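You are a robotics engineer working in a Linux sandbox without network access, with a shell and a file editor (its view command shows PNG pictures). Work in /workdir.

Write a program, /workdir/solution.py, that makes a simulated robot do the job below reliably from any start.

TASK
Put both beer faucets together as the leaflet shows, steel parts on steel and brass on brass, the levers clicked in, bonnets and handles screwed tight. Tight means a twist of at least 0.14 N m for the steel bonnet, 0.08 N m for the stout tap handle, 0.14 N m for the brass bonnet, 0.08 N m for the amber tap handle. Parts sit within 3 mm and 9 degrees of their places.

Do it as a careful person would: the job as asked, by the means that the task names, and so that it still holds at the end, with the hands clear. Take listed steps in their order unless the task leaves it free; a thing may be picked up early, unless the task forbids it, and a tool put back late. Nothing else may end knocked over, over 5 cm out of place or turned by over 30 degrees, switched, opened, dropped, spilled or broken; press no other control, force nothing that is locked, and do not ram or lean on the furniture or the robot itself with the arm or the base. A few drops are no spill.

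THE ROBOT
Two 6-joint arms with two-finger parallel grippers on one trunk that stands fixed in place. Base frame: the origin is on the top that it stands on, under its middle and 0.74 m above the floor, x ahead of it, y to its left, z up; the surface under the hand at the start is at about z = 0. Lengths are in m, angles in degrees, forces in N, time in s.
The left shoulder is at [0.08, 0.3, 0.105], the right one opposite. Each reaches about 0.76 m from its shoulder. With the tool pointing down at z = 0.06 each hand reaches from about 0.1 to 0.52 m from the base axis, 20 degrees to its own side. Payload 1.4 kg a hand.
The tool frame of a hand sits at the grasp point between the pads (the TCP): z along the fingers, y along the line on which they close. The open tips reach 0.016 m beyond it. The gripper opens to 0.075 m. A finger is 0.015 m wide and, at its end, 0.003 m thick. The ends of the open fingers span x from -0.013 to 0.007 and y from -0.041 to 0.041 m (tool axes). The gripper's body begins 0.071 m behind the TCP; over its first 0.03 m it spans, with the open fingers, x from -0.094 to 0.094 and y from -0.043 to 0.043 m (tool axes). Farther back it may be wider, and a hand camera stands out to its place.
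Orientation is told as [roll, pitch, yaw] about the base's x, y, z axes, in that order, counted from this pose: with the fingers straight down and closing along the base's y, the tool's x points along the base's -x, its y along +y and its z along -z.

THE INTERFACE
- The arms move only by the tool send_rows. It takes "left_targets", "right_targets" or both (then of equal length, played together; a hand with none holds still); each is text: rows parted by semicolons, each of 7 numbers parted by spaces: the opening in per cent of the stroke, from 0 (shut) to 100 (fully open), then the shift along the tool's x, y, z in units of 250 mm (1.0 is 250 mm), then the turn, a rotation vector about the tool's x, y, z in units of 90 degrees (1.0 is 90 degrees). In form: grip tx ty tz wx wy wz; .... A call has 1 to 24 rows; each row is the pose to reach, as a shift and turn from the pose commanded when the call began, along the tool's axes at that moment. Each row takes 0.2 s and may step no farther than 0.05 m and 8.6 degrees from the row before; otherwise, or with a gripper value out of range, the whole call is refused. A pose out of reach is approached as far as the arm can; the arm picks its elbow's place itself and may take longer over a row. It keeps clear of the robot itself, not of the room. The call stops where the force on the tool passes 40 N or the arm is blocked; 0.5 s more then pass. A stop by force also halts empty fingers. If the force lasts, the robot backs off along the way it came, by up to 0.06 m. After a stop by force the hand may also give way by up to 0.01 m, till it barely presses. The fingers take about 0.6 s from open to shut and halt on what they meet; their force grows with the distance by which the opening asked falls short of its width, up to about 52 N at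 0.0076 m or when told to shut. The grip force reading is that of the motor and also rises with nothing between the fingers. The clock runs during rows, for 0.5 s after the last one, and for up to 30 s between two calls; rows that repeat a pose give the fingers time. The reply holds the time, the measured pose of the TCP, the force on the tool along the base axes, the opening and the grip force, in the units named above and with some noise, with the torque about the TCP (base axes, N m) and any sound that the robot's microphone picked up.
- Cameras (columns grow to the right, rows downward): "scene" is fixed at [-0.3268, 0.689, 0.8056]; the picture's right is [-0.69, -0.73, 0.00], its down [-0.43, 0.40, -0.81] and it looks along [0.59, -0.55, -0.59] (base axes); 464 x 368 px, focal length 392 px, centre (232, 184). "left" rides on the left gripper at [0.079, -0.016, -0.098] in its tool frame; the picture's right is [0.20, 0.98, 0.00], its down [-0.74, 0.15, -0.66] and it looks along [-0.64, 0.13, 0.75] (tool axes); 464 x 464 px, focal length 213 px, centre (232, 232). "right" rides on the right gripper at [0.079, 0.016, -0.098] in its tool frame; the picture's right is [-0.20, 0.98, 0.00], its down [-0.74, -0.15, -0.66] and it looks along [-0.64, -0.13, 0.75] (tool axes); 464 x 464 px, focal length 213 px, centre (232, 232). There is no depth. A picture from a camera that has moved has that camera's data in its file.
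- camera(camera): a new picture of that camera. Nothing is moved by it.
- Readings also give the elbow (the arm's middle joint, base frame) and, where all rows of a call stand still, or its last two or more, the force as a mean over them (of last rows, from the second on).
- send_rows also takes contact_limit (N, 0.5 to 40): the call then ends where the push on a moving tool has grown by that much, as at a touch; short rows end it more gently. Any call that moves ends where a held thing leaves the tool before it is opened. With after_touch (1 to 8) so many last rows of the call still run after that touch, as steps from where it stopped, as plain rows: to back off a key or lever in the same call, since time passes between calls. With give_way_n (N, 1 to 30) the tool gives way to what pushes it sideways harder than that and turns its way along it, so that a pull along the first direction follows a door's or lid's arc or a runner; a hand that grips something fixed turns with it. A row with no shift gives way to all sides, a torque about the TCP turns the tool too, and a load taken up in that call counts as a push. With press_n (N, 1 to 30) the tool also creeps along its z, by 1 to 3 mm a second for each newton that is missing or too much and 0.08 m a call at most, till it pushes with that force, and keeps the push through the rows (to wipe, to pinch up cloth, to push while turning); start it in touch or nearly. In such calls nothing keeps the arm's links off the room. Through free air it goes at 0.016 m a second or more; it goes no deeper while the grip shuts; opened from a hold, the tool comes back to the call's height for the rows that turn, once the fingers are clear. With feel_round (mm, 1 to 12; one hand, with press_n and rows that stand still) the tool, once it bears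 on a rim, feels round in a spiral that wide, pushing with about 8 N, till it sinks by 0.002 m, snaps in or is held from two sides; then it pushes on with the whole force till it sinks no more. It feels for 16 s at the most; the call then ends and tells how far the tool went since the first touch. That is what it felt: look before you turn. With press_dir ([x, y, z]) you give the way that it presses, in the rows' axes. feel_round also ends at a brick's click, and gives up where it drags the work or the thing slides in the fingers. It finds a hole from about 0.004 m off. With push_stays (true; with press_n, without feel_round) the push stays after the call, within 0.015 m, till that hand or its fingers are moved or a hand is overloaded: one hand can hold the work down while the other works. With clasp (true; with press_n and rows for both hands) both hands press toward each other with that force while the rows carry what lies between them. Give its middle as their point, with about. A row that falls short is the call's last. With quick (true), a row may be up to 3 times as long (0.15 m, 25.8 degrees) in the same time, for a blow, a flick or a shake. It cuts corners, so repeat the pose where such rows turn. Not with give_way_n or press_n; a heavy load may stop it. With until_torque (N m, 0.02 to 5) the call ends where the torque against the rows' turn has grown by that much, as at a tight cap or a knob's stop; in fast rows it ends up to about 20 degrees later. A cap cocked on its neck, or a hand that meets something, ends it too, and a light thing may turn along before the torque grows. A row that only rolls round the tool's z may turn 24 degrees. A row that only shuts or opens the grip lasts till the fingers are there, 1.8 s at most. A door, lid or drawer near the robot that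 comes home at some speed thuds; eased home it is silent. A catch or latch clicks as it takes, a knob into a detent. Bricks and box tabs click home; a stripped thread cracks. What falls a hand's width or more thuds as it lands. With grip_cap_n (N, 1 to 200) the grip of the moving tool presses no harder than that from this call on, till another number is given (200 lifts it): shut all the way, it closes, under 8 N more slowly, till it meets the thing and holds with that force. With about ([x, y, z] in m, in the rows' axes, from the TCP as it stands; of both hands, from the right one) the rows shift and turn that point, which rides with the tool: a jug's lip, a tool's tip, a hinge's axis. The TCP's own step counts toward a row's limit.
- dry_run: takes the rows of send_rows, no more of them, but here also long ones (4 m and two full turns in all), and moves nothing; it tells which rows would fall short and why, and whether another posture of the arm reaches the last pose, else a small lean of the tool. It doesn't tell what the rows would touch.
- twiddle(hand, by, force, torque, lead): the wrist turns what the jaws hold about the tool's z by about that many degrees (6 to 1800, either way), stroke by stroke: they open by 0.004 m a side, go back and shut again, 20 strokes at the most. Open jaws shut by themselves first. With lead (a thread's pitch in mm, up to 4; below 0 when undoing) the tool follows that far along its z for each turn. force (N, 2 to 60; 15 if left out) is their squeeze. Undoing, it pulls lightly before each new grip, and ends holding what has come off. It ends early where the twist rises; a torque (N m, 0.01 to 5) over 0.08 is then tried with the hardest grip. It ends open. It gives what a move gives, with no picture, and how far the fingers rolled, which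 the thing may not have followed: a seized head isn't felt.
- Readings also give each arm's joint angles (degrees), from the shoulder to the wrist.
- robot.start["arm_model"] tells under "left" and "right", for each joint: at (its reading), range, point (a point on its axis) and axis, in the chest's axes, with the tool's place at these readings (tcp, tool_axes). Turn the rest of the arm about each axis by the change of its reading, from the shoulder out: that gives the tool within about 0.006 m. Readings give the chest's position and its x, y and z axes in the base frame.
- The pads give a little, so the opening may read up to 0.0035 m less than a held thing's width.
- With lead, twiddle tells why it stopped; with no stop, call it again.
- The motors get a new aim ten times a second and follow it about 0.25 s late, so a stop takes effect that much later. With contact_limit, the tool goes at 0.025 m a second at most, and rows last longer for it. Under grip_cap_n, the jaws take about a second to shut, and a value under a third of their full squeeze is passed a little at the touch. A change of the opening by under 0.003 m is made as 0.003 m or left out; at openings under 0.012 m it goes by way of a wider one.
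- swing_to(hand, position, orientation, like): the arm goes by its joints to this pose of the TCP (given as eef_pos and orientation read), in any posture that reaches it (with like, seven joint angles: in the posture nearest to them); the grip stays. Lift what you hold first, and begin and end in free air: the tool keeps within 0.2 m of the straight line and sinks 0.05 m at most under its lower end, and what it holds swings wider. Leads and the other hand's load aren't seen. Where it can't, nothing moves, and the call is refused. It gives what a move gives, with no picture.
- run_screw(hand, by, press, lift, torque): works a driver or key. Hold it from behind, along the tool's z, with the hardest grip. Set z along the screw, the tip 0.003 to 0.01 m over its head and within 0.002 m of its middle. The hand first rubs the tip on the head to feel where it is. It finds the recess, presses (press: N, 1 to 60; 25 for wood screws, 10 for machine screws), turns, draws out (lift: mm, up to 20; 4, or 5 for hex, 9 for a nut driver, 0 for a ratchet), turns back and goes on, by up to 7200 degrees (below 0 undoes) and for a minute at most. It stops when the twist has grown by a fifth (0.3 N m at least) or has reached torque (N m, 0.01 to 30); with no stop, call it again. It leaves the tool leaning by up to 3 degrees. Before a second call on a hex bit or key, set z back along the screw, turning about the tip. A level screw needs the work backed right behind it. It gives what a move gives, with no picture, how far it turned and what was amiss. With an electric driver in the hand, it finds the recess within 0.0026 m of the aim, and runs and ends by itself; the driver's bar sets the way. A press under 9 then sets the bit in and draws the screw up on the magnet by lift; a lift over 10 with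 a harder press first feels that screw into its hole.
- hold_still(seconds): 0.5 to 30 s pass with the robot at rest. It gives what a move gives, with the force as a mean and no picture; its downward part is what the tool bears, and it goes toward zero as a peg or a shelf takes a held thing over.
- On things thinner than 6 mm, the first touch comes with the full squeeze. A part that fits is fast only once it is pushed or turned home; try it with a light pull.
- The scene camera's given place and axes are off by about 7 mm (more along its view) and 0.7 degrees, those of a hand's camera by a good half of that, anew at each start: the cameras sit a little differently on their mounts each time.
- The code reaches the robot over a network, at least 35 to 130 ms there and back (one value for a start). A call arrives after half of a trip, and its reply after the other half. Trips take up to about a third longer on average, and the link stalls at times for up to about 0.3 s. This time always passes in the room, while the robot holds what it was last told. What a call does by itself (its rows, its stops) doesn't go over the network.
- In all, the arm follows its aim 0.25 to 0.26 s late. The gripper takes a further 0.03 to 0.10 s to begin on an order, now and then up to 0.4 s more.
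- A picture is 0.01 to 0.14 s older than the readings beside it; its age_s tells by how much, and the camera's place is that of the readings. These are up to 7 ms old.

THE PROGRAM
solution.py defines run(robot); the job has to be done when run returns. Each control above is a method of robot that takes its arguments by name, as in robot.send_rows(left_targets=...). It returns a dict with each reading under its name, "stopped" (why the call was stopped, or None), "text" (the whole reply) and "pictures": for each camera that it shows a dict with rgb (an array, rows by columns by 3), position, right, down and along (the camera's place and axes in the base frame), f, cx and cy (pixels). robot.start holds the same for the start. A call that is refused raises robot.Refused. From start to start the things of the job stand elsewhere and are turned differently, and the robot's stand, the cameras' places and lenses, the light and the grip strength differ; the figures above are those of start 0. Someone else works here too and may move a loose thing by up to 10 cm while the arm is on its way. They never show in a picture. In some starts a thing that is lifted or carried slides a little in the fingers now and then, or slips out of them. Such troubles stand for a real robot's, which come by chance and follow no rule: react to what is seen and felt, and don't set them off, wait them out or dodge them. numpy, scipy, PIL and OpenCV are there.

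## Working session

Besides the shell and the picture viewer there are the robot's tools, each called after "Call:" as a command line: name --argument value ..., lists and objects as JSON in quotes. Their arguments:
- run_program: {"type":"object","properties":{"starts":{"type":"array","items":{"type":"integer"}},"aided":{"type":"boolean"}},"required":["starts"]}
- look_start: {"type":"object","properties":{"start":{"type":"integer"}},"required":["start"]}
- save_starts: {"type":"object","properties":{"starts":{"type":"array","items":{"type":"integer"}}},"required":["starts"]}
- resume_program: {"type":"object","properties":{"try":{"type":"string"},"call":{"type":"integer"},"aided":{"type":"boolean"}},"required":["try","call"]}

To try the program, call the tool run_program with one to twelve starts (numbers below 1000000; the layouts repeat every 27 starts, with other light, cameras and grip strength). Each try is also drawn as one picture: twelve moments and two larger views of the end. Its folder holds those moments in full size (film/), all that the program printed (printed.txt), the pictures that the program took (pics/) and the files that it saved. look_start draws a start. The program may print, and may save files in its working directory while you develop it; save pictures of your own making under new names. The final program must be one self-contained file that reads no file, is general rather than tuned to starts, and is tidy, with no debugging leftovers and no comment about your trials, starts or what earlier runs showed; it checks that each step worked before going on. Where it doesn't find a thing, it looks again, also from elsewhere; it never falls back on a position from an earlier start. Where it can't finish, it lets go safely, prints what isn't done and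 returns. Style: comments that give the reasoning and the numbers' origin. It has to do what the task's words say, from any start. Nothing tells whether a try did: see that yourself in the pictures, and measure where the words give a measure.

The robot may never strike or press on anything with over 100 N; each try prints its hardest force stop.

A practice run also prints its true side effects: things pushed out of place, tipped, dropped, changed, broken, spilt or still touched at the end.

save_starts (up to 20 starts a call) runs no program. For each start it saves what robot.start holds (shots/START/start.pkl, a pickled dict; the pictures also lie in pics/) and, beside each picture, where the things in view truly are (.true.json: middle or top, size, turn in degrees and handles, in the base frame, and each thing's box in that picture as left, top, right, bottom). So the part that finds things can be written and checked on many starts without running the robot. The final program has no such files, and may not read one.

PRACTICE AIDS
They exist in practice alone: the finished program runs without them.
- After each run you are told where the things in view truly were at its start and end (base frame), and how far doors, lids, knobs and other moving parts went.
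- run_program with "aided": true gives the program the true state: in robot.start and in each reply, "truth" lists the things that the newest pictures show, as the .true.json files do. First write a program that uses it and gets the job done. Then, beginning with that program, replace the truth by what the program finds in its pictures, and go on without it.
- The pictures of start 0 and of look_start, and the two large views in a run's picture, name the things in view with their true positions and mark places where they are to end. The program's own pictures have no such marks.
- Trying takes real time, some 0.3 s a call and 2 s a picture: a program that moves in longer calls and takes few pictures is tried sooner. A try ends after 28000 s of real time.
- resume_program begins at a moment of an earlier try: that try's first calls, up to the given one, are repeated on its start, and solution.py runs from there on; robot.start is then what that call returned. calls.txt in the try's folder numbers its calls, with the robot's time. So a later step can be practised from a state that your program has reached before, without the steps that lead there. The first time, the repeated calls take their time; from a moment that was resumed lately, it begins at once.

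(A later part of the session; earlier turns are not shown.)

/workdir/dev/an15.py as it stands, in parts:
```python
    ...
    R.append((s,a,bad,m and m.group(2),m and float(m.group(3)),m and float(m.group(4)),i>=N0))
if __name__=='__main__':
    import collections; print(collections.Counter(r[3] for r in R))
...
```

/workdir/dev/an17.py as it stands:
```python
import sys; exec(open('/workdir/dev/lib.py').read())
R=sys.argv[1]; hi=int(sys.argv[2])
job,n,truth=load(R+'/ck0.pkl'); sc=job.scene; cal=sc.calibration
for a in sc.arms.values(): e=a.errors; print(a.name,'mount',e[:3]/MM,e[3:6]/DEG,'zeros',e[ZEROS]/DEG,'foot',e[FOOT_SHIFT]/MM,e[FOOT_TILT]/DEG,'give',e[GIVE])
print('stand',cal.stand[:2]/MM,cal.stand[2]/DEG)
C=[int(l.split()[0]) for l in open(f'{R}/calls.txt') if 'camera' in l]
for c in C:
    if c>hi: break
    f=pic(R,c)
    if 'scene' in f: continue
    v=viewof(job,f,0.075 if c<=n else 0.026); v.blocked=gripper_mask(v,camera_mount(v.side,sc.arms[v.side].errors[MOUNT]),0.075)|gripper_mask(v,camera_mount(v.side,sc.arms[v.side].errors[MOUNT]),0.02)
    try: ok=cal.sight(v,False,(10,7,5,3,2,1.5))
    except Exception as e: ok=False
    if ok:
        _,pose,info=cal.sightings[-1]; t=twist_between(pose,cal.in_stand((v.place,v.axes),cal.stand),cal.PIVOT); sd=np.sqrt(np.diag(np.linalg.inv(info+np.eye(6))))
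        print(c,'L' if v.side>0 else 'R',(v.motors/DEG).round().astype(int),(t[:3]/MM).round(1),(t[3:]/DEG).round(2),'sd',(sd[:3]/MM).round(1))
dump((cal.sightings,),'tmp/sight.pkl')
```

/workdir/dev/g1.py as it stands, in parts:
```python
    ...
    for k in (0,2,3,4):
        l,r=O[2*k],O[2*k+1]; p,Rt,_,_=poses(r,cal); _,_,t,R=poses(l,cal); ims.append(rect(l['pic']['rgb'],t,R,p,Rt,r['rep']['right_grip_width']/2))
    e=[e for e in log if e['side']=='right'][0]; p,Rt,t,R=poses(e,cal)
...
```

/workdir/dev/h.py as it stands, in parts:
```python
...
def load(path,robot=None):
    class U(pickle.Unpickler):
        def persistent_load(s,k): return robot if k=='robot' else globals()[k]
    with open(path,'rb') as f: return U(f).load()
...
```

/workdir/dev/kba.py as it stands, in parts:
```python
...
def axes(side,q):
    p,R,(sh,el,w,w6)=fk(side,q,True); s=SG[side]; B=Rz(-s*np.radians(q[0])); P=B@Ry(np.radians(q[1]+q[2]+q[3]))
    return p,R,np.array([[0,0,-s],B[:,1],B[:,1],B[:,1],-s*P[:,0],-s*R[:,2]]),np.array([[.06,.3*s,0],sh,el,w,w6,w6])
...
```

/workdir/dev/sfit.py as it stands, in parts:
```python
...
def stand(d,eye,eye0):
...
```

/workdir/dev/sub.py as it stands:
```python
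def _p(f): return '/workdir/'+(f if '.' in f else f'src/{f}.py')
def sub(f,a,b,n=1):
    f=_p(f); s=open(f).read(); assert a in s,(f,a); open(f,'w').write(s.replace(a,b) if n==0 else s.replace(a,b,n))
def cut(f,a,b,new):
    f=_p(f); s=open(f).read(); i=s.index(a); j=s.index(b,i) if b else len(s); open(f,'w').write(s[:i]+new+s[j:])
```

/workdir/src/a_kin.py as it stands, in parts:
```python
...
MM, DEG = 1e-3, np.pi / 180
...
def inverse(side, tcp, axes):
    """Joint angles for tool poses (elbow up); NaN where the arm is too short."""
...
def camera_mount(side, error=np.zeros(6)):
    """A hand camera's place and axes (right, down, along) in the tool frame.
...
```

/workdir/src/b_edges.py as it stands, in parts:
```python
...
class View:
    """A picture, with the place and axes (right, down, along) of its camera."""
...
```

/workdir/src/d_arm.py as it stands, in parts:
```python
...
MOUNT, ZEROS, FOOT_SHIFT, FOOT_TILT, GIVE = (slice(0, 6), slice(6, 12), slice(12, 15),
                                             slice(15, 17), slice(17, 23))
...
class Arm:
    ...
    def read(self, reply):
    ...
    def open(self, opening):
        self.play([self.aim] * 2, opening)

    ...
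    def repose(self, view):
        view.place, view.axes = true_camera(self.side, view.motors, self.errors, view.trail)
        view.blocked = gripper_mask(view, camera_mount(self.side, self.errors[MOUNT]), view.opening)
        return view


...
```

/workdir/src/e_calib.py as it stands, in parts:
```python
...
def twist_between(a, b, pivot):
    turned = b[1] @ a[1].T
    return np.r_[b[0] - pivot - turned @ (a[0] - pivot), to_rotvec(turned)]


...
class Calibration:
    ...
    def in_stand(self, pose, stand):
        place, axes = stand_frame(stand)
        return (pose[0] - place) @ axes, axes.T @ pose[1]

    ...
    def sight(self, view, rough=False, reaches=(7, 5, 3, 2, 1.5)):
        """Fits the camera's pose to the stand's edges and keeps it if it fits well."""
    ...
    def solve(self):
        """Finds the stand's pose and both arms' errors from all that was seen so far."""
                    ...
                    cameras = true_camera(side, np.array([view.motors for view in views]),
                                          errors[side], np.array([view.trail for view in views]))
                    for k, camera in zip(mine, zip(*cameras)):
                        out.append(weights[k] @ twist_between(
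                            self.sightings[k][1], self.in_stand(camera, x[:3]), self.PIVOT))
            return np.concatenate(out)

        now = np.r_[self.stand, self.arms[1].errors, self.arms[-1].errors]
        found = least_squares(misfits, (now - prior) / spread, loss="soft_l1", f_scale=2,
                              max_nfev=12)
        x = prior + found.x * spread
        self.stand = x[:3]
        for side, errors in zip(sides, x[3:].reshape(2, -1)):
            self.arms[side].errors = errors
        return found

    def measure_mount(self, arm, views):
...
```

```bash
cd /workdir; cat src/j_job.py
```

```text
# ======================================================================================
# The job
# ======================================================================================

# Where to try next when a part catches on the mouth (mm; first along the hand's facing,
# the way that its camera judges worst). The fits and their chamfers allow about 1.3 mm.
OFFSETS = np.array([(0, 0), (1.8, 0), (-1.8, 0), (0, 1.8), (0, -1.8), (3.3, 1.2), (-3.3, -1.2),
                    (-2.7, 2), (2.7, -2), (1, 3.4), (-1, -3.4), (5, 0), (-5, 0)]) * MM


class Thread:
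    """How a part is screwed on: holds to run it down, and holds for its last, firm turns.

    Those are made with `grip` and `load` (N; along the hand's facing and up), and have to
    meet `twist` (N m). The faucet takes the load at `pivot` above its rim.
    """

    def __init__(self, running_holds, firm_holds, grip, load, twist, pivot):
        self.running_holds, self.firm_holds, self.grip = running_holds, firm_holds, grip
        self.load, self.twist, self.pivot = np.array([load[0], 0, load[1]]), twist, pivot


THREAD_LENGTH = 1120 * DEG  # both threads take three turns
BONNET_HOLDS = [Hold.from_end(lean * DEG, 4 * MM) for lean in (22, 15, 30)]
THREADS = {
    # The pads slip on a bonnet at 0.012 N m for each N of grip, which spares its thread.
    BONNET: Thread(BONNET_HOLDS, BONNET_HOLDS, 30, (0, -1.5), 0.19, 0),
    # A lever spins in its seat at about 0.06 N m, which is all that its handle then gets.
    # Leant on the bonnet it stands 0.016 N m more for each N; of the side load asked, half
    # goes into the give of hand and lever. The light pull lifts the handle off the collar, so
    # that the twist that the wrist feels is the thread's own.
    HANDLE: Thread([Hold.from_side(lean * DEG, 65 * MM, 9 * MM) for lean in (60, 50, 70, 85)],
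                   [Hold.from_end(lean * DEG, 78 * MM) for lean in (32, 38, 45)],
                   52, (9, 3), 0.1, -11 * MM)}


class Job:
    def __init__(self, robot):
        self.scene = Scene(robot)
        self.room, self.arms = self.scene.room, self.scene.arms
        self.hands = Hands(self.scene)
        self.planner = self.hands.planner
        self.faucets = []
        self.lifted = []  # rods that are known to hide nothing

    def look_over(self):
        scene = self.scene
        views = scene.calibrate()
        place, axes = stand_frame(scene.calibration.stand)
        self.faucets = [Faucet("steel", "stout", place + axes @ NECK_RIM),
                        Faucet("brass", "amber", place + axes @ (NECK_RIM * [1, -1, 1]))]
        scene.take_stock(scene.survey(TABLE_SPOTS, views))

    def part_for(self, kind, faucet):
        owner = {"seat": ("first", "second"), "cup": ("first", "second"), "handle": (faucet.beer,)}
        names = [f"{name} {kind}" for name in owner.get(kind, (faucet.metal,))]
        parts = [part for part in self.scene.parts if part.name in names and part.faucet in (None, faucet)]
        return min(parts, key=lambda part: -1 if part.faucet else np.inf if part.foot is None
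                   else level_distance(part.foot, faucet.rim))

    def bring_over(self, faucet, screwed):
        """Carries the part in hand over its faucet. Gives the hand's facing there."""
        hands = self.hands
        arm, part, fitting = hands.arm, hands.part, FITTINGS[hands.part.shape]
        for _ in range(8):
            comfort = self.planner.ways_on(arm, hands.hold, part, faucet, hands.width)
            # The middle of a free range is the surest; a screw wants room to turn clockwise.
            merit = sum(np.roll(np.maximum(comfort, 0), k) for k in range(-2, 9 if screwed else 3))
            k = np.where(comfort > 0, merit * np.sqrt(np.maximum(comfort, 0)), -1).argmax()
            if comfort[k] <= 0:
                break
            tcp, axes = hands.hold.tool(faucet.at(fitting.end + 4 * MM), FACINGS[k])
            arrived = hands.approach(arm, tcp, axes, ((fitting.top - fitting.end + 11 * MM) * UP, 0 * UP))
            hands.check_grip()
            if arrived:
                return FACINGS[k]
        raise Trouble(f"the {part.name} can't be brought over the {faucet.metal} faucet")

    def lower(self, faucet, facing):
        """Lowers the part in hand into the neck or over the lever, feeling for the opening."""
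        hands = self.hands
        arm, fitting = hands.arm, FITTINGS[hands.part.shape]
        probe = min(7 * MM, fitting.mouth - fitting.end)

        def pose(height, offset):
            return hands.hold.tool(faucet.at(height) + turn(2, facing) @ np.r_[offset, 0], facing)

        def reached():
            return hands.hold.part_pose(arm)[0][2] - faucet.rim[2]

        def hover(height, offset):
            arm.glide(*pose(height + 3.5 * MM, offset), 3 * MM)
            arm.settle(*pose(height + 3.5 * MM, offset), hands.hold.foot, 0.5 * MM)

        def sink(height, offset, enough, push):
            # Aiming 2.5 mm too low presses with about 1 N.
            arm.glide(*pose(height - 2.5 * MM, offset), 2 * MM)
            log("sink", offset / MM, turn(2, -facing) @ (hands.hold.part_pose(arm)[0] - faucet.rim) / MM)
            if reached() > enough:
                arm.play(arm.pushing(arm.motors_for(*pose(reached(), offset)), -push * UP) + DITHER)
                log("shake", turn(2, -facing) @ (hands.hold.part_pose(arm)[0] - faucet.rim) / MM)

        watched = hands.part.shape is HANDLE and hands.post_watch() and hands.watch()
        if fitting.mouth - fitting.end < 10 * MM and not watched:
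            # So short a way in can only be told from a touch beside the opening.
            beside = np.array([0, 6 * MM])
            hover(fitting.top + 2 * MM, beside)
            sink(fitting.mouth - 3.5 * MM, beside, np.inf, 0)
            hands.note(hands.hold.slid(fitting.mouth - reached()))
            arm.shift(5 * MM * UP)
        depths, enough = [], 0.5 * probe
        for k in range(len(OFFSETS) + 1):
            if k == len(OFFSETS):
                # A ring that stands out little from the fingertips can't sink far: go by the contrast.
                enough = max(max(depths) - 0.3 * MM, np.median(depths) + 0.7 * MM, 0.3 * probe)
            offset = OFFSETS[k if k < len(OFFSETS) else np.argmax(depths)]
            hover(fitting.mouth if k else fitting.top, offset)
            sink(fitting.mouth - probe, offset, fitting.mouth - enough, 2.5)
            # A handle pivots easily in the jaws, and may go down beside the lever.
            beside = (watched and hands.watch()
                      and level_distance(hands.hold.part_pose(arm)[0], faucet.rim) > 5 * MM)
            depths.append(0 if beside else fitting.mouth - reached())
            if depths[-1] > enough:
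                break
            arm.shift((fitting.mouth + 4 * MM - reached()) * UP)
            hands.check_grip()
        else:
            raise Trouble(f"the {hands.part.name} won't go on")
        if fitting.end < fitting.mouth - probe and hands.part.shape is not LEVER:
            for offset in OFFSETS[:5]:
                sink(fitting.end, offset, fitting.end + 2 * MM, 3.5)
                if reached() < fitting.end + 5 * MM:
                    break
            else:
                raise Trouble(f"the {hands.part.name} sticks on the lever")
        hands.check_grip()
        self.room.park(self.arms[-arm.side])

    def lodge(self, faucet, facing):
        """Presses the lever in hand down to its catch. Let go any higher, it might topple out."""
        arm, hold = self.hands.arm, self.hands.hold
        goal = faucet.at(FITTINGS[LEVER].end)
        # Its ball binds in the neck till pushed with some 4 N, under which the arm gives by 2.5 mm.
        for push, offset in zip((4, 6, 8, 8, 8, 8), OFFSETS[[0, 0, 2, 1, 3, 4]]):
            aims = arm.motors_for(*hold.tool(goal + turn(2, facing) @ np.r_[offset, 0], facing))
            arm.play(arm.pushing(aims, -push * UP) + DITHER)
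            log("lodge", push, turn(2, -facing) @ (hold.part_pose(arm)[0] - faucet.rim) / MM)
            if push > 4 and hold.part_pose(arm)[0][2] < goal[2] - 1 * MM:
                break

    def let_go(self, faucet, height):
        hands = self.hands
        arm, part, hold = hands.arm, hands.part, hands.hold
        hands.forget()
        part.faucet = faucet
        self.scene.put(part, faucet.at(height))
        self.withdraw(arm, hold, hands.width + 10 * MM, faucet)

    def withdraw(self, arm, hold, opening, faucet):
        tcp, axes = arm.pose()
        tops = [part.foot[2] + part.shape.length for part in self.scene.parts if part.faucet is faucet]
        way = -40 * MM * axes[:, 2] if hold.lean > 40 * DEG else np.maximum(
            max(tops + [faucet.rim[2]]) + 25 * MM - tcp[2], 20 * MM) * unit(UP - axes[:, 2])
        self.hands.back_off(arm, opening, way)

    def regrip(self, part, holds, width, sweep, load=0 * UP, sink=0.0):
        """Sets open jaws round a part on a faucet. Gives the arm, the hold and the free facings.

        They span up to `sweep`, clockwise, and leave room to push with `load` and to `sink`.
        """
        faucet, height, opening = part.faucet, part.foot[2] - part.faucet.rim[2], width + 11 * MM
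        for _ in range(8):
            options = []
            for arm in self.arms.values():
                for rank, hold in enumerate(holds):
                    heights = height + np.array([-sink, 4 * MM])
                    comfort = self.planner.at_faucet(arm, hold, faucet, heights, opening, [part.name])
                    aims = arm.pushing(arm.motors_for(*hold.tool(part.foot, FACINGS)),
                                       turn(2, FACINGS) @ load)
                    comfort[joint_room(aims) < 3 * DEG] = -1
                    facings, ease = best_run(comfort, sweep)
                    nearness = level_distance(arm.pose()[0], faucet.rim) < 0.1
                    if len(facings) > 3:
                        options.append((len(facings) + 5 * ease - rank + 2 * nearness, arm, hold, facings))
            if not options:
                break
            _, arm, hold, facings = max(options, key=lambda option: option[0])
            middle = facings[len(facings) // 2]
            tcp, axes = hold.tool(part.foot, middle)
            if self.hands.approach(arm, tcp, axes, (-45 * MM * axes[:, 2], 0 * UP), opening):
                arm.glide(tcp, axes)
                arm.settle(tcp, axes, TIP_CORNERS.mean(0), 0.8 * MM)
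                self.stroke(arm, hold, part.foot, middle, facings[0])
                return arm, hold, facings
        raise Trouble(f"no hand can get at the {part.name} on its faucet")

    def click(self, part):
        """Stands a lever upright in its neck, and presses it straight down till it snaps in."""
        faucet, fitting = part.faucet, FITTINGS[LEVER]
        # Wide jaws catch it even if it has toppled by 20 mm, and right it one way at a time.
        holds = [Hold.from_end(lean * DEG, 32 * MM) for lean in (22, 29, 36)]
        arm, hold, facings = self.regrip(part, holds, 45 * MM, 90 * DEG, [0, 0, -28], 10 * MM)
        opening = arm.opening
        arm.shut(10)
        arm.open(opening)
        self.stroke(arm, hold, part.foot, facings[0], facings[-1])
        arm.settle(*hold.tool(part.foot, facings[-1]), TIP_CORNERS.mean(0), 0.8 * MM)
        self.take_hold(arm, hold, part, 45)
        start, pushes = arm.motors.copy(), [0]
        arm.heard.clear()
        # The catch takes at 15 to 18 N.
        for push in (8, 12, 15, 18, 21, 24, 28):
            arm.play([arm.pushing(start, -force * UP) for force in np.linspace(pushes[-1], push, 4)])
            pushes.append(push)
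            log("push", push, (hold.part_pose(arm)[0] - faucet.rim) / MM, arm.heard[-1])
            if "snap" in "".join(arm.heard):
                break
        clicked = "snap" in "".join(arm.heard)
        arm.relax()
        if clicked:
            self.scene.put(part, faucet.at(fitting.home))
        self.withdraw(arm, hold, 24 * MM, faucet)
        if not clicked:
            raise Trouble(f"the {part.name} didn't click")

    def stroke(self, arm, hold, foot, first, last, load=0 * UP):
        """Swings the hand about a part's axis, from one facing to another."""
        facings = np.linspace(first, last, int(abs(last - first) / (5.5 * DEG)) + 2)[1:]
        arm.trace(*hold.tool(foot, facings), turn(2, facings) @ load)

    def take_hold(self, arm, hold, part, force):
        """Shuts the jaws on a part on a faucet, which has to be there."""
        faucet, width = part.faucet, width_at(part.shape, hold)
        arm.shut(force)
        if not grips(arm, width):
            self.withdraw(arm, hold, width + 12 * MM, faucet)
            part.faucet = None
            raise Lost(part, "has left its faucet", faucet.rim)

    def run_down(self, part, angle):
        """Turns a part down its thread by this angle, with a grip so light that it slips at the end."""
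        thread = THREADS[part.shape]
        arm, hold, facings = self.regrip(part, thread.running_holds, 2 * part.shape.radius, 150 * DEG)
        opening = arm.opening
        while True:
            self.take_hold(arm, hold, part, 20)
            self.stroke(arm, hold, part.foot, facings[0], facings[-1], -1.5 * UP)
            angle -= facings[0] - facings[-1]
            log(f"left {angle / DEG:.0f} width {arm.width / MM:.1f}", arm.heard[-1])
            arm.play([arm.motors_for(*hold.tool(part.foot, facings[-1]))] * 2, opening)
            if angle < 0:
                break
            self.stroke(arm, hold, part.foot, facings[-1], facings[0])
        self.withdraw(arm, hold, opening, part.faucet)

    def tighten(self, part):
        """Gives a part short firm turns; tells whether it stood the twist through two of them."""
        thread = THREADS[part.shape]
        arm, hold, facings = self.regrip(part, thread.firm_holds, 2 * part.shape.radius, 45 * DEG,
                                         thread.load)
        opening, stops, twists = arm.opening, np.linspace(facings[0], facings[-1], 7), []

        def felt_stroke(load):
            felt = []
            for first, last in zip(stops, stops[1:]):
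                self.stroke(arm, hold, part.foot, first, last, load)
                felt.append(arm.twist(part.faucet.at(thread.pivot), last))
            return np.mean(felt[1:])

        while True:
            # The same stroke with open jaws tells how much of the reading is the joints' friction.
            idle = felt_stroke(0 * UP)
            self.stroke(arm, hold, part.foot, facings[-1], facings[0])
            self.take_hold(arm, hold, part, thread.grip)
            arm.lean_on(turn(2, facings[0]) @ thread.load)
            twists.append(felt_stroke(thread.load) - idle)
            log("twists", np.array(twists), f"idle {idle:.2f} {arm.name} lean {hold.lean / DEG:.0f}", facings[[0, -1]] / DEG, "".join(arm.heard[-8:]))
            hook("twist", self, part)
            tight = np.sum(np.array(twists) > thread.twist) >= 2
            # A thread that has turned so freely twice is far from its end.
            if tight or len(twists) == (4 if max(twists) > 0.7 * thread.twist else 2):
                break
            arm.relax()
            arm.open(opening)
            self.stroke(arm, hold, part.foot, facings[-1], facings[0])
        self.withdraw(arm, hold, opening, part.faucet)
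        return tight

    def straighten(self, part):
        """Stands a handle upright: its lever stays wherever it is left within some 3 degrees."""
        arm, hold, facings = self.regrip(part, THREADS[HANDLE].running_holds, 2 * HANDLE.radius, 90 * DEG)
        opening, ends, aim = arm.opening, facings[[0, -1]], part.foot
        for _ in range(5):
            # The jaws centre it along one line at a time, and the camera judges one at a time.
            for before, facing in (ends[[0, 0]], ends):
                self.stroke(arm, hold, part.foot, before, facing)
                self.take_hold(arm, hold, part, 15)
                arm.settle(*hold.tool(aim, facing), TIP_CORNERS.mean(0), 0.6 * MM)
                arm.open(opening)
            views = [arm.look()]
            self.stroke(arm, hold, part.foot, ends[1], ends[0])
            views.append(arm.look())
            foot, axis, _ = part.fit(views, part.foot, UP, 1.5 * MM, 2 * DEG, (8, 5, 3, 2, 1.5),
                                     by_paint=False)
            miss = (foot + HANDLE.length / 2 * axis - part.foot) * [1, 1, 0]
            off, aim = np.linalg.norm(miss), aim - 0.6 * miss
            log(f"straight {off / MM:.1f}", (foot - part.foot) / MM, axis / DEG, _)
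            hook("straight", self, part, views, foot, axis)
            if off < 1.2 * MM:
                break
        self.withdraw(arm, hold, opening, part.faucet)
        if off > 3 * MM:
            raise Trouble(f"the {part.name} stands {off / MM:.0f} mm off")

    def screw(self, part):
        """Screws a part that stands on its thread tight."""
        faucet, fitting = part.faucet, FITTINGS[part.shape]
        self.scene.put(part, faucet.at((fitting.end + fitting.home) / 2))
        for angle in (THREAD_LENGTH, np.pi, 2 * np.pi, THREAD_LENGTH):
            self.run_down(part, angle)
            self.scene.put(part, faucet.at(fitting.home))
            if self.tighten(part):
                return
        raise Trouble(f"the {part.name} won't come tight")

    def place(self, part, faucet):
        self.hands.fetch(part, faucet)
        fitting = FITTINGS[part.shape]
        facing = self.bring_over(faucet, part.shape is HANDLE)
        hook("over", self, faucet)
        self.lower(faucet, facing)
        if part.shape is LEVER:
            self.lodge(faucet, facing)
        if part.shape is HANDLE:
            self.start_thread(faucet, facing)
        self.let_go(faucet, fitting.end if part.shape in (LEVER, BONNET, HANDLE) else fitting.home)

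    def start_thread(self, faucet, facing):
        """Turns the handle in hand as far as there is room, so that it stands when let go."""
        hands = self.hands
        comfort = self.planner.ways_on(hands.arm, hands.hold, hands.part, faucet, hands.width)
        ahead = np.roll(comfort, -1 - abs(FACINGS - facing).argmin())[::-1]
        room = np.argmin(np.r_[ahead[1:9] > 0.12, False]) * 7.5 * DEG
        self.stroke(hands.arm, hands.hold, faucet.at(FITTINGS[HANDLE].end), facing, facing - room, -2 * UP)

    def search(self, kind, faucet):
        """The part for this step. If it isn't known where, looks again, also under the rods."""
        scene = self.scene
        if self.part_for(kind, faucet).foot is None:
            scene.take_stock(scene.survey(TABLE_SPOTS))
        # A rod that lies on another part is raised by it.
        for rod in sorted((part for part in scene.loose_parts() if part.is_rod and part not in self.lifted),
                          key=lambda rod: rod.shape.radius + scene.support(rod.middle()) - rod.middle()[2]):
            if self.part_for(kind, faucet).foot is None and rod.foot is not None:
                place = rod.middle()
                if self.hands.move_aside(rod):
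                    self.lifted.append(rod)
                    scene.look_round(place)
        part = self.part_for(kind, faucet)
        if part.foot is None:
            raise Trouble(f"the {part.name} can't be found")
        return part

    def fit(self, kind, faucet):
        """Does one step of the leaflet on one faucet, or what is left of it."""
        part = self.search(kind, faucet)
        if part.faucet is None:
            self.place(part, faucet)
        if part.shape is LEVER:
            self.click(part)
        if part.shape in THREADS:
            self.screw(part)

    def finish(self, faucet):
        """Leaves a faucet's handle upright; comes last, when no more work can nudge it."""
        if self.part_for("handle", faucet).faucet is None:
            self.fit("handle", faucet)
        self.straighten(self.part_for("handle", faucet))

    def insist(self, step, *arguments):
        """Tries a step till it is done, clearing up after each mishap. Tells whether it is."""
        for _ in range(10):
            try:
                if self.hands.part:
                    self.hands.get_free()
                step(*arguments)
                return True
            except Exception as trouble:  # a fit or a plan that breaks down is a mishap too
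                print(f"Mishap: {trouble}.")
                hook("mishap", self, trouble)
                self.recover(trouble)
        return False

    def recover(self, trouble):
        """Empties and frees both hands, and looks for a part that got lost."""
        for _ in range(3):
            try:
                self.hands.get_free()
                if isinstance(trouble, Lost):
                    self.scene.put(trouble.part, None)
                    self.scene.look_round(trouble.place)
                return
            except Exception as further:
                print(f"Mishap: {further}.")
                hook("mishap", self, further)
                trouble = further if isinstance(further, Lost) else trouble


def best_run(comfort, sweep):
    """The longest clockwise run of free FACINGS within `sweep`, and its least comfort."""
    count = round(sweep / (7.5 * DEG)) + 1
    runs = [np.roll(comfort[::-1], k + 1)[:count] for k in range(len(comfort))]
    runs = [run[:np.argmin(np.r_[run > 0.12, False])] for run in runs]
    k = max(range(len(runs)), key=lambda k: (len(runs[k]), runs[k].min(initial=1), runs[k].sum()))
    return FACINGS[k] - 7.5 * DEG * np.arange(len(runs[k])), runs[k].min(initial=1)


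def width_at(shape, hold):
    """How wide a part is where the pads take it."""
    return 2 * shape.radius_at(hold.gap() + np.arange(0, 15, 3) * MM).max()
```

```bash
cd /workdir; python3 dev/an17.py runs/069_start31 130; cat dev/lib.py; head -30 runs/069_start31/log.txt
```

```text
left mount [-5.35 -1.63  5.78] [-0.14  0.03  0.15] zeros [ 2.41  2.53 -5.11 -1.13 -1.27 -2.76] foot [ -0.66  -4.59 -10.93] [-0.88 -0.5 ] give [ 0.    0.03  0.02 -0.22  0.03 -0.  ]
right mount [-2.6   1.17  0.36] [-0.03  0.38  0.02] zeros [-2.69  0.71 -0.25  1.38  0.59 -7.62] foot [ 0.65  4.6  -2.48] [-0.08 -1.42] give [-0.    0.12 -0.06 -0.05 -0.14  0.  ]
stand [283.81 -12.3 ] -2.9198764751877238
5 L [ 28 -17  97  67  67   9] [-5.5  2.2  0.1] [-0.03  1.03 -0.08] sd [0.3 0.2 0.3]
8 L [13 -1 96 77 52 21] [-1.2  1.6 -0.9] [-0.04  1.23 -0.1 ] sd [0.2 0.2 0.2]
11 L [ 13  -8 111  61  48   7] [-0.6  0.3 -0. ] [-0.07  1.04 -0.28] sd [0.3 0.1 0.2]
15 L [ 104  -41  147   49  139 -111] [-5.9 -6.6 10.1] [-0.58 -0.   -0.49] sd [0.2 0.1 0.1]
18 L [ 56   7  81  84  84 -98] [-0.8 -0.2  0.3] [-0.08  0.1  -0.06] sd [0.  0.1 0.1]
22 L [ 53 -62 157  31 102 100] [-5.1  0.1  0.8] [0.93 0.57 0.01] sd [0.2 0.2 0.2]
25 L [ 71   3  92  80 128 100] [-3.8 -5.7  2.5] [-0.27  0.09 -0.45] sd [0.2 0.2 0.1]
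28 L [ 91  28  88  79 148  -8] [-6.2  3.7  1.7] [-0.05 -0.43 -0.82] sd [0.2 0.2 0.2]
32 L [-10 -22 153  51  26 109] [6.2 3.2 1.9] [-0.67  1.29 -0.35] sd [0.1 0.2 0.2]
35 L [ 21  -2  96  83  64 108] [-2.2 -0.1  0.3] [-0.3   0.97 -0.49] sd [0.1 0.1 0.3]
38 L [ 22 -45 139  42  64  52] [-4.3  0.5  2.7] [ 0.01  0.98 -0.11] sd [0.2 0.2 0.2]
42 L [  38  -47  151   29   63 -108] [-1.8 -1.5  3.2] [ 0.26  0.53 -0.03] sd [0.1 0.1 0.1]
45 L [ 70 -22 124  41 107 -47] [-2.3 -4.5  4.9] [ 0.01  0.08 -0.  ] sd [0.2 0.2 0.1]
48 L [ 59  13  79  74  95 -34] [-1.1 -1.3  0.2] [ 0.03  0.13 -0.04] sd [0.2 0.2 0.2]
51 L [ 34 -16 113  58  59 -76] [ 0.2 -0.1  0.8] [0.08 0.69 0.19] sd [0.1 0.4 0.2]
56 R [23  3 74 83 63 18] [-0.7  0.7  0.2] [0.15 0.21 0.01] sd [0.2 0.2 0.4]
59 R [37 -5 85 74 72  0] [-0.2  0.7  0.1] [ 0.13 -0.04  0.  ] sd [0.2 0.2 0.2]
62 R [ 54  12  74  75  85 -13] [-0.3  0.6 -0.4] [-0.11 -0.06 -0.08] sd [0.2 0.1 0.2]
65 R [ 113  -35  157   33  150 -101] [-0.9  1.1 -0.3] [-0.16  0.19 -0.21] sd [0.2 0.2 0.1]
69 R [ 17 -51 163  10  54  90] [ 0.2 -0.9 -0.9] [ 0.08  0.35 -0.2 ] sd [0.2 0.2 0.1]
72 R [ 71 -22 117  54 122  94] [-0.4 -0.5 -0.4] [-0.01 -0.42 -0.11] sd [0.2 0.2 0.1]
75 R [ -9   5 122  76  32  76] [ 0.8 -0.3 -0.6] [-0.05  0.27 -0.19] sd [0.1 0.2 0.2]
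79 R [  20  -32  122   63   46 -112] [-0.6  0.8 -0.1] [ 0.04 -0.06  0.11] sd [0.1 0.2 0.1]
82 R [  61    9   80   82   83 -100] [0.1 0.3 0.1] [-0.06 -0.14 -0.09] sd [0.  0.1 0.1]
85 R [ 86 -32 128  43 119 -34] [-0.2 -0.1 -0.2] [-0.02 -0.04  0.01] sd [0.2 0.2 0.1]
88 R [ 92  22  77  84 136  16] [-0.8 -0.2  0. ] [-0.25 -0.01 -0.09] sd [0.2 0.2 0.1]
91 R [51  8 74 82 95 64] [ 0.8 -0.2  0.1] [ 0.2   0.17 -0.27] sd [0.2 0.2 0.1]
127 L [  52   12   92   55  115 -100] [-0.6 -3.1 -0.7] [-0.06  0.15 -0.1 ] sd [0.2 0.1 0.5]
import glob,sys
sys.path.insert(0,'/workdir/dev')
for _f in sorted(glob.glob('/workdir/src/*.py'))+['/workdir/dev/h.py']: exec(compile(open(_f).read(),_f,'exec'))
import plot
if 'Job' not in globals():
    class Job: pass
def use(f): exec(compile(open('/workdir/dev/'+f).read().split('\nif __name__')[0].split('\n',1)[1],f,'exec'),globals())
def ld(k,name='sur'):
    job,n,truth=load(f'/workdir/ck/{name}_{k}.pkl'); job.truth=truth
    for v in getattr(job,'views',[]): v.rgb=v.rgb.astype(np.float32)
    return job
import json
def viewof(job,path,width=0.075):
    sc=job.scene; d=json.load(open(path[:-4]+'.json')); d['rgb']=cv2.imread(path)[...,::-1]; v=View(d); side=1 if 'left' in os.path.basename(path) else -1
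    p,a=camera_mount(side); ax=v.axes@a.T; v.motors=inverse(side,v.place-ax@p,ax); v.side=side; v.trail=np.zeros(6); v.opening=width
    v.postures={s:(v.motors if s==side else o.motors,width) for s,o in sc.arms.items()}
    return sc.prepare(v)
def panel(v,part,name,half=30,z=6):
    c=v.pixels(part.middle()); M=np.array([[z,0,z*(half-c[0])],[0,z,z*(half-c[1])]]); out=[]
    for im in (v.rgb[...,::-1],np.dstack([255*part.share(v.paints)*(1-0.5*v.blocked)]*3)):
        im=cv2.warpAffine(im.astype(np.float32),M,(2*half*z,)*2,flags=cv2.INTER_CUBIC).clip(0,255).astype(np.uint8).copy(); axes=axes_about(part.axis); e=part.outline(v,part.foot,axes).moved(part.foot,axes)
        for a in v.pixels(e.points)@M[:,:2].T+M[:,2]: cv2.circle(im,tuple((a*16).astype(int)),14,(0,0,255),-1,cv2.LINE_AA,4)
        out.append(im)
    return np.vstack(out)
def pic(run,call):
    """path of the picture taken at this call number of calls.txt"""
    C=[int(l.split()[0]) for l in open(f'{run}/calls.txt') if 'camera' in l]
    P=[p for p in sorted(glob.glob(f'{run}/pics/*.png'),key=lambda p:int(os.path.basename(p).split('_')[0])) if not os.path.basename(p).startswith('000')]
    return P[len(P)-len(C)+C.index(call)]
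robot [ 6.58 -1.25  0.  ] -3.0127875041833407
find amber handle 0.72 [ 480.72 -245.4    11.98] [-0.8   0.6   0.02]
find stout handle 0.23 [344.02 434.38  -2.56] [-0.45 -0.86  0.25]
find brass bonnet 0.24 [370.41 152.89  -2.05] [ 0. -0.  1.]
find brass lever 0.64 [300.77 286.23  10.06] [-0.96 -0.25 -0.1 ]
find brass collar 0.42 [ 114.06 -176.85    1.26] [-0.  0.  1.]
find first cup 0.57 [ 196.68 -231.      0.84] [-0.  0.  1.]
find second cup 0.15 [115.99 127.54   1.81] [-0.  0.  1.]
find steel bonnet 0.78 [ 257.21 -305.06    0.06] [ 0. -0.  1.]
find steel lever 0.63 [189.16 -37.75   9.65] [-0.93 -0.35 -0.07]
find first seat 0.45 [ 272.74 -257.43    1.26] [-0. -0.  1.]
find second seat 0.29 [340.46 429.03   0.06] [-0. -0.  1.]
find steel collar 0.30 [319.04 365.95  -0.66] [ 0. -0.  1.]
CK 0 196 ['stout handle', 'brass bonnet', 'second cup']
===== 0 seat steel call 196 t 289.6
first seat right lean 22 merit 0.94 
refit first seat [-0.05 -0.37 -0.73] [0.6  0.54]
refit first seat [0.06 0.4  0.45] [0.6  0.54 0.63]
felt 0.1 seen 1.0
refit first seat [ 0.52 -0.04  0.02] [0.6  0.54 0.62]
reached [-0.03 -0.11 -0.76] False False
hold [ 2.04 -0.    0.87] [0.18]
  true hold [ -7.39 -11.6   -1.11] tilt 0/0
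  true over [  9.5  -10.49  -1.33] tilt 1/2
sink [0. 6.] [-0.18  5.89 -0.83]
sink [0. 0.] [ 0.55 -0.22 -1.85]
  done [0.176, 0.203, 0.005] 0 [  68.42 -153.22  105.  ]
CK 1 245
===== 1 seat brass call 245 t 389.2
second seat left lean 22 merit 0.94 
```

```bash
cd /workdir; cat > dev/an18.py <<'E'
import sys; exec(open('/workdir/dev/lib.py').read())
class FR:
    def __init__(s,R):
        s.start={'left_eef_pos':[.3954,.2967,.1151],'left_orientation':[0,1,0],'left_grip_width':.075,'left_wrist_force':[0,0,0],'right_eef_pos':[.3954,-.2967,.1151],'right_orientation':[0,1,0],'right_grip_width':.075,'right_wrist_force':[0,0,0]}
def rawview(arms,path):
    d=json.load(open(path[:-4]+'.json')); d['rgb']=cv2.imread(path)[...,::-1]; v=View(d); side=1 if 'left' in os.path.basename(path) else -1
    p,a=camera_mount(side); ax=v.axes@a.T; v.motors=inverse(side,v.place-ax@p,ax); v.side=side; v.trail=np.zeros(6); v.opening=0.075
    return arms[side].repose(v)
def show(cal):
    for a in cal.arms.values(): e=a.errors; print('  ',a.name,'mount',e[:3]/MM,e[3:6]/DEG,'zeros',e[ZEROS]/DEG,'foot',e[FOOT_SHIFT]/MM,e[FOOT_TILT]/DEG,'give',e[GIVE])
    print('   stand',cal.stand[:2]/MM,cal.stand[2]/DEG)
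def calls(R):
    C=[int(l.split()[0]) for l in open(f'{R}/calls.txt') if 'camera' in l]
    P=[p for p in sorted(glob.glob(f'{R}/pics/*.png'),key=lambda p:int(os.path.basename(p).split('_')[0])) if not os.path.basename(p).startswith('000')]
    return list(zip(C,P[len(P)-len(C):]))
if __name__=='__main__':
    R=sys.argv[1]; hi=int(sys.argv[2])
    r=FR(R); arms={s:Arm(r,s) for s in(1,-1)}; cal=Calibration(arms)
    for a in arms.values(): print(cal.measure_mount(a,[rawview(arms,f'{R}/pics/000_{a.name}.png')]),cal.mounts[a.side][0]/([MM]*3+[DEG]*3))
    own={1:[],-1:[]}; good={1:0,-1:0}
    for c,f in calls(R):
        if c>hi: break
        v=rawview(arms,f); s=v.side; own[s].append(v); g=good[s]
        ok=cal.sight(v,g==0,(10,7,5,3,2,1.5) if g<4 else (4,3,2,1.5))
        if ok:
            _,pose,info=cal.sightings[-1]; t=twist_between(pose,cal.in_stand((v.place,v.axes),cal.stand),cal.PIVOT)
            print(c,s,(t[:3]/MM).round(1),(t[3:]/DEG).round(2),pose[0]/MM)
            good[s]+=1
            if good[s] in(3,12): print('mount',cal.measure_mount(arms[s],own[s]),cal.mounts[s][0]/([MM]*3+[DEG]*3))
            fo=cal.solve(); print('   cost',fo.cost,fo.nfev)
            if good[s] in(1,3,12): show(cal)
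        else: print(c,s,'rejected')
E
python3 dev/an18.py runs/069_start31 52; ls runs/069_start31/pics | head
```

```text
True [-5.4  -1.46  5.99 -0.06 -0.14  0.1 ]
True [-2.23  1.12 -0.3  -0.09  0.19 -0.01]
5 1 [ -1.1  19.4 -19.7] [2.6  5.98 2.27] [-121.51  168.31  286.83]
   cost 182.6296410862286 12
   left mount [-5.41 -1.48  5.94] [-0.06 -0.15  0.1 ] zeros [ 0.04 -0.23 -0.28 -0.19 -0.14  0.  ] foot [ 0.   -0.01  0.04] [-0.05 -0.04] give [-0. -0. -0. -0. -0.  0.]
   right mount [-2.23  1.12 -0.3 ] [-0.09  0.19 -0.01] zeros [0. 0. 0. 0. 0. 0.] foot [0. 0. 0.] [0. 0.] give [0. 0. 0. 0. 0. 0.]
   stand [268.36  16.54] 1.6932346614902305
8 1 [ 4.9 -5.8 -8.5] [2.48 5.96 0.14] [-76.96 170.91 290.77]
   cost 54.50375629082744 12
11 1 [-0.9 -3.4 -0.1] [ 1.    0.3  -0.19] [-89.41 191.75 229.23]
mount True [-5.1  -0.81  6.04 -0.03 -0.26  0.43]
   cost 10.850767867214532 12
   left mount [-5.2  -1.03  6.02] [-0.08 -0.21  0.34] zeros [ 0.03  0.7  -0.38 -4.4  -1.5  -2.81] foot [-0.01 -0.    1.53] [-0.4  -1.01] give [ 0.   -0.   -0.   -0.03 -0.    0.  ]
   right mount [-2.18  1.13 -0.26] [-0.09  0.15 -0.01] zeros [0. 0. 0. 0. 0. 0.] foot [0. 0. 0.] [0. 0.] give [0. 0. 0. 0. 0. 0.]
   stand [290.34   2.38] -0.8423357537892829
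15 1 [-0.1 -3.2  3. ] [-0.07 -0.11 -0.41] [-144.31  124.78  276.53]
   cost 20.84972988274222 12
18 1 [1.6 0.8 0. ] [ 0.21 -0.29  0.28] [ 40.67  81.46 278.33]
   cost 26.64817716492213 5
22 1 rejected
25 1 [-0.1 -2.   1.4] [-0.18 -0.61 -0.19] [-165.34  -47.98  210.51]
   cost 40.98710278920906 8
28 1 [-1.3 -1.9  0.1] [ 0.1  -0.16 -0.45] [-173.33   42.    193.06]
   cost 49.12072762937145 7
32 1 [-0.8  1.7  1.3] [-0.09  0.08  0.17] [-25.31 220.96 235.42]
   cost 69.71870635753741 6
35 1 [-0.3  0.2  0.5] [-0.04 -0.11 -0.05] [ 18.62  63.7  329.15]
   cost 71.30563570098134 4
38 1 [-1.7 -0.  -1.7] [ 0.24 -0.05 -0.05] [-179.99  142.72  225.36]
   cost 81.02706247732104 6
42 1 [-1.4 -0.1 -2.2] [ 0.55 -0.18 -0.16] [ -1.04 201.73 184.31]
   cost 104.4408257205513 5
45 1 [-0.  -1.   0.7] [-0.06  0.02 -0.  ] [-82.96 155.31 200.87]
mount True [-5.11 -0.61  6.03  0.05 -0.26  0.47]
   cost 111.49263976568209 8
   left mount [-5.45 -0.93  6.17] [-0.01 -0.08  0.36] zeros [ 0.03  0.34 -0.37 -4.41 -1.9  -2.44] foot [-0.01  0.    1.16] [ 0.13 -0.94] give [-0.    0.04 -0.06 -0.42  0.05  0.  ]
   right mount [-2.18  1.13 -0.26] [-0.09  0.15 -0.01] zeros [0. 0. 0. 0. 0. 0.] foot [0. 0. 0.] [0. 0.] give [0. 0. 0. 0. 0. 0.]
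   stand [289.82  -0.98] -0.973834022041353
48 1 [1.6 0.4 0.4] [-0.03  0.04  0.33] [-45.36  93.01 239.88]
   cost 117.47412104576962 4
51 1 [ 0.7  0.6 -0.7] [0.14 0.1  0.25] [  8.19 198.09 200.58]
   cost 121.35255244269396 4
000_left.json
000_left.png
000_right.json
000_right.png
000_scene.json
000_scene.png
005_left.json
005_left.png
009_left.json
009_left.png
```

```bash
cd /workdir; cat > tmp/e.py <<'E'
exec(open('dev/sub.py').read())
sub('e_calib','''        found = least_squares(misfits, (now - prior) / spread, loss="soft_l1", f_scale=2,
                              max_nfev=12)
''','''        # Plain squares get there in a few steps; the soft loss then discounts a bad sighting.
        found = least_squares(misfits, (now - prior) / spread, max_nfev=6)
        found = least_squares(misfits, found.x, loss="soft_l1", f_scale=2, max_nfev=12)
''')
E
python3 tmp/e.py; time python3 dev/an18.py runs/069_start31 92
```

```text
True [-5.4  -1.46  5.99 -0.06 -0.14  0.1 ]
True [-2.23  1.12 -0.3  -0.09  0.19 -0.01]
5 1 [ -1.1  19.4 -19.7] [2.6  5.98 2.27] [-121.51  168.31  286.83]
   cost 4.722798615572724 5
   left mount [-5.37 -1.4   5.95] [-0.04 -0.14  0.12] zeros [ 0.07 -1.25 -0.19 -4.22 -0.11 -1.4 ] foot [-0.01 -0.   -1.09] [-0.13 -0.21] give [ 0. -0. -0. -0. -0.  0.]
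   right mount [-2.18  1.13 -0.26] [-0.09  0.15 -0.01] zeros [0. 0. 0. 0. 0. 0.] foot [0. 0. 0.] [0. 0.] give [0. 0. 0. 0. 0. 0.]
   stand [293.54   6.91] 1.042604980064445
8 1 [ 0.4 -0.1 -3.8] [ 1.19  0.17 -0.28] [-77.42 171.02 290.71]
   cost 7.480690866688031 4
11 1 [-1.3 -1.1 -0.5] [-0.01 -0.09 -0.18] [-89.42 191.78 229.18]
mount True [-5.1  -0.81  6.04 -0.03 -0.26  0.43]
   cost 11.287206106795674 6
   left mount [-5.2  -1.03  6.02] [-0.08 -0.21  0.34] zeros [ 0.03  0.63 -0.32 -4.41 -1.5  -2.85] foot [-0.01 -0.    1.51] [-0.41 -1.  ] give [ 0.   -0.01 -0.   -0.03 -0.    0.  ]
   right mount [-2.18  1.13 -0.26] [-0.09  0.15 -0.01] zeros [0. 0. 0. 0. 0. 0.] foot [0. 0. 0.] [0. 0.] give [0. 0. 0. 0. 0. 0.]
   stand [290.21   2.45] -0.8640717945332981
15 1 [ 0.1 -3.1  3. ] [-0.08 -0.12 -0.41] [-144.31  124.78  276.53]
   cost 21.21412414541686 8
18 1 [1.6 0.8 0.1] [ 0.19 -0.3   0.26] [ 40.67  81.45 278.33]
   cost 27.05805761085864 4
22 1 rejected
25 1 [-0.2 -2.   1.4] [-0.18 -0.61 -0.19] [-165.34  -47.98  210.51]
   cost 40.8916989080417 4
28 1 [-1.3 -1.8  0.1] [ 0.11 -0.15 -0.44] [-173.32   42.    193.06]
   cost 48.99500367902497 5
32 1 [-0.8  1.7  1.3] [-0.08  0.04  0.19] [-25.31 220.96 235.42]
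   cost 69.45458256460729 6
35 1 [-0.3  0.2  0.5] [-0.04 -0.13 -0.05] [ 18.62  63.7  329.15]
   cost 71.24348175289096 6
38 1 [-1.7 -0.  -1.7] [ 0.25 -0.07 -0.05] [-179.99  142.72  225.36]
   cost 81.17979725722913 12
42 1 [-1.4 -0.1 -2.2] [ 0.55 -0.19 -0.17] [ -1.04 201.73 184.31]
   cost 105.10385194512604 5
45 1 [-0.  -1.   0.7] [-0.06  0.02 -0.01] [-82.96 155.31 200.87]
mount True [-5.11 -0.61  6.03  0.05 -0.26  0.47]
   cost 112.05546593565182 5
   left mount [-5.44 -0.92  6.17] [-0.01 -0.08  0.37] zeros [ 0.03  0.33 -0.38 -4.41 -1.9  -2.45] foot [-0.01  0.    1.11] [ 0.13 -0.94] give [-0.    0.04 -0.06 -0.42  0.05  0.  ]
   right mount [-2.18  1.13 -0.26] [-0.09  0.15 -0.01] zeros [0. 0. 0. 0. 0. 0.] foot [0. 0. 0.] [0. 0.] give [0. 0. 0. 0. 0. 0.]
   stand [289.82  -0.99] -0.9817444508314213
48 1 [1.5 0.4 0.4] [-0.03  0.04  0.33] [-45.36  93.01 239.88]
   cost 118.02577726898056 6
51 1 [ 0.7  0.7 -0.7] [0.13 0.09 0.25] [  8.19 198.09 200.58]
   cost 121.81674259249979 5
56 -1 [-12.3   8.7   9.2] [ 2.13  3.84 -5.68] [ -68.24 -159.07  329.9 ]
   cost 125.28688479069604 5
   left mount [-5.44 -0.94  6.23] [-0.01 -0.09  0.36] zeros [ 1.52  0.35 -0.44 -4.35 -1.91 -2.46] foot [-0.15  0.65  0.87] [ 0.1  -0.96] give [ 0.    0.06 -0.07 -0.45  0.04 -0.  ]
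   right mount [-2.16  1.05 -0.28] [-0.1   0.16 -0.04] zeros [ 0.47 -0.24  0.12 -0.14  2.2  -5.13] foot [ 0.14 -0.65 -0.17] [ 0.04 -0.08] give [ 0. -0.  0. -0.  0.  0.]
   stand [282.    -6.15] -2.4308960419634458
59 -1 [-0.9  1.1  3. ] [ 0.79 -0.21 -0.1 ] [ -89.4  -168.79  289.88]
   cost 128.83549867383323 5
62 -1 [-1.6  0.1 -0.6] [-0.06 -0.1  -0.05] [ -49.83 -105.99  264.05]
mount True [-2.16  1.24  0.05 -0.03  0.07  0.04]
   cost 130.6246753082853 11
   left mount [-5.44 -0.94  6.25] [-0.01 -0.09  0.36] zeros [ 1.67  0.35 -0.44 -4.36 -1.91 -2.45] foot [-0.52 -3.17  0.89] [ 0.1  -0.96] give [-0.    0.06 -0.07 -0.45  0.03  0.  ]
   right mount [-2.18  1.11  0.  ] [-0.05  0.1  -0.01] zeros [-2.05  0.26  0.09  1.23  0.7  -7.37] foot [ 0.51  3.18 -1.01] [-0.41 -1.09] give [ 0.   -0.    0.    0.01 -0.01  0.  ]
   stand [280.82 -10.59] -2.5762536586851645
65 -1 [-0.3 -0.6 -2.6] [-0.16  0.88  0.19] [-155.65 -128.05  239.73]
   cost 135.2405196752019 6
69 -1 [ 1.3 -1.9 -1.9] [ 0.02  0.51 -0.41] [-143.12 -126.    198.38]
   cost 150.92451994166117 6
72 -1 [ 0.4 -0.2  0.6] [ 0.11 -0.71 -0.05] [-188.49  -14.29  214.15]
   cost 156.44387361882434 5
75 -1 [ 1.5 -0.6 -1.7] [-0.38  0.28 -0.04] [  45.77 -210.87  270.83]
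   cost 165.90458176225707 5
79 -1 [ 0.  -0.1 -0.7] [-0.13 -0.25  0.12] [  34.65 -241.71  224.6 ]
   cost 173.16808749546425 6
82 -1 [ 0.5 -0.2  0.8] [-0.12 -0.26 -0.06] [ 51.97 -45.79 272.29]
   cost 179.06864150777741 6
85 -1 [ 0.  -0.4  0. ] [-0.04 -0.05  0.03] [-114.39 -182.35  218.41]
   cost 179.98378667457214 6
88 -1 [-0.7 -0.6  0.5] [-0.33  0.07 -0.09] [-198.55  -50.09  228.69]
   cost 189.95761470083494 6
91 -1 [ 1.1 -0.3  0.4] [ 0.25  0.18 -0.19] [-117.92  -10.06  291.96]
mount True [-2.24  1.3  -0.06 -0.02  0.12  0.05]
   cost 202.28880445155374 6
   left mount [-5.44 -0.94  6.25] [-0.01 -0.09  0.36] zeros [ 1.6   0.35 -0.44 -4.36 -1.91 -2.45] foot [-0.53 -4.04  0.9 ] [ 0.1  -0.96] give [-0.    0.06 -0.07 -0.45  0.03 -0.  ]
   right mount [-2.58  1.26  0.16] [-0.03  0.36  0.02] zeros [-2.23  0.69 -0.15  1.33  0.62 -7.66] foot [ 0.52  4.05 -2.24] [-0.04 -1.4 ] give [-0.    0.08 -0.06 -0.08 -0.15  0.  ]
   stand [281.19 -11.19] -2.5037911582345216
real	0m15.249s
user	0m27.480s
sys	0m0.128s
```

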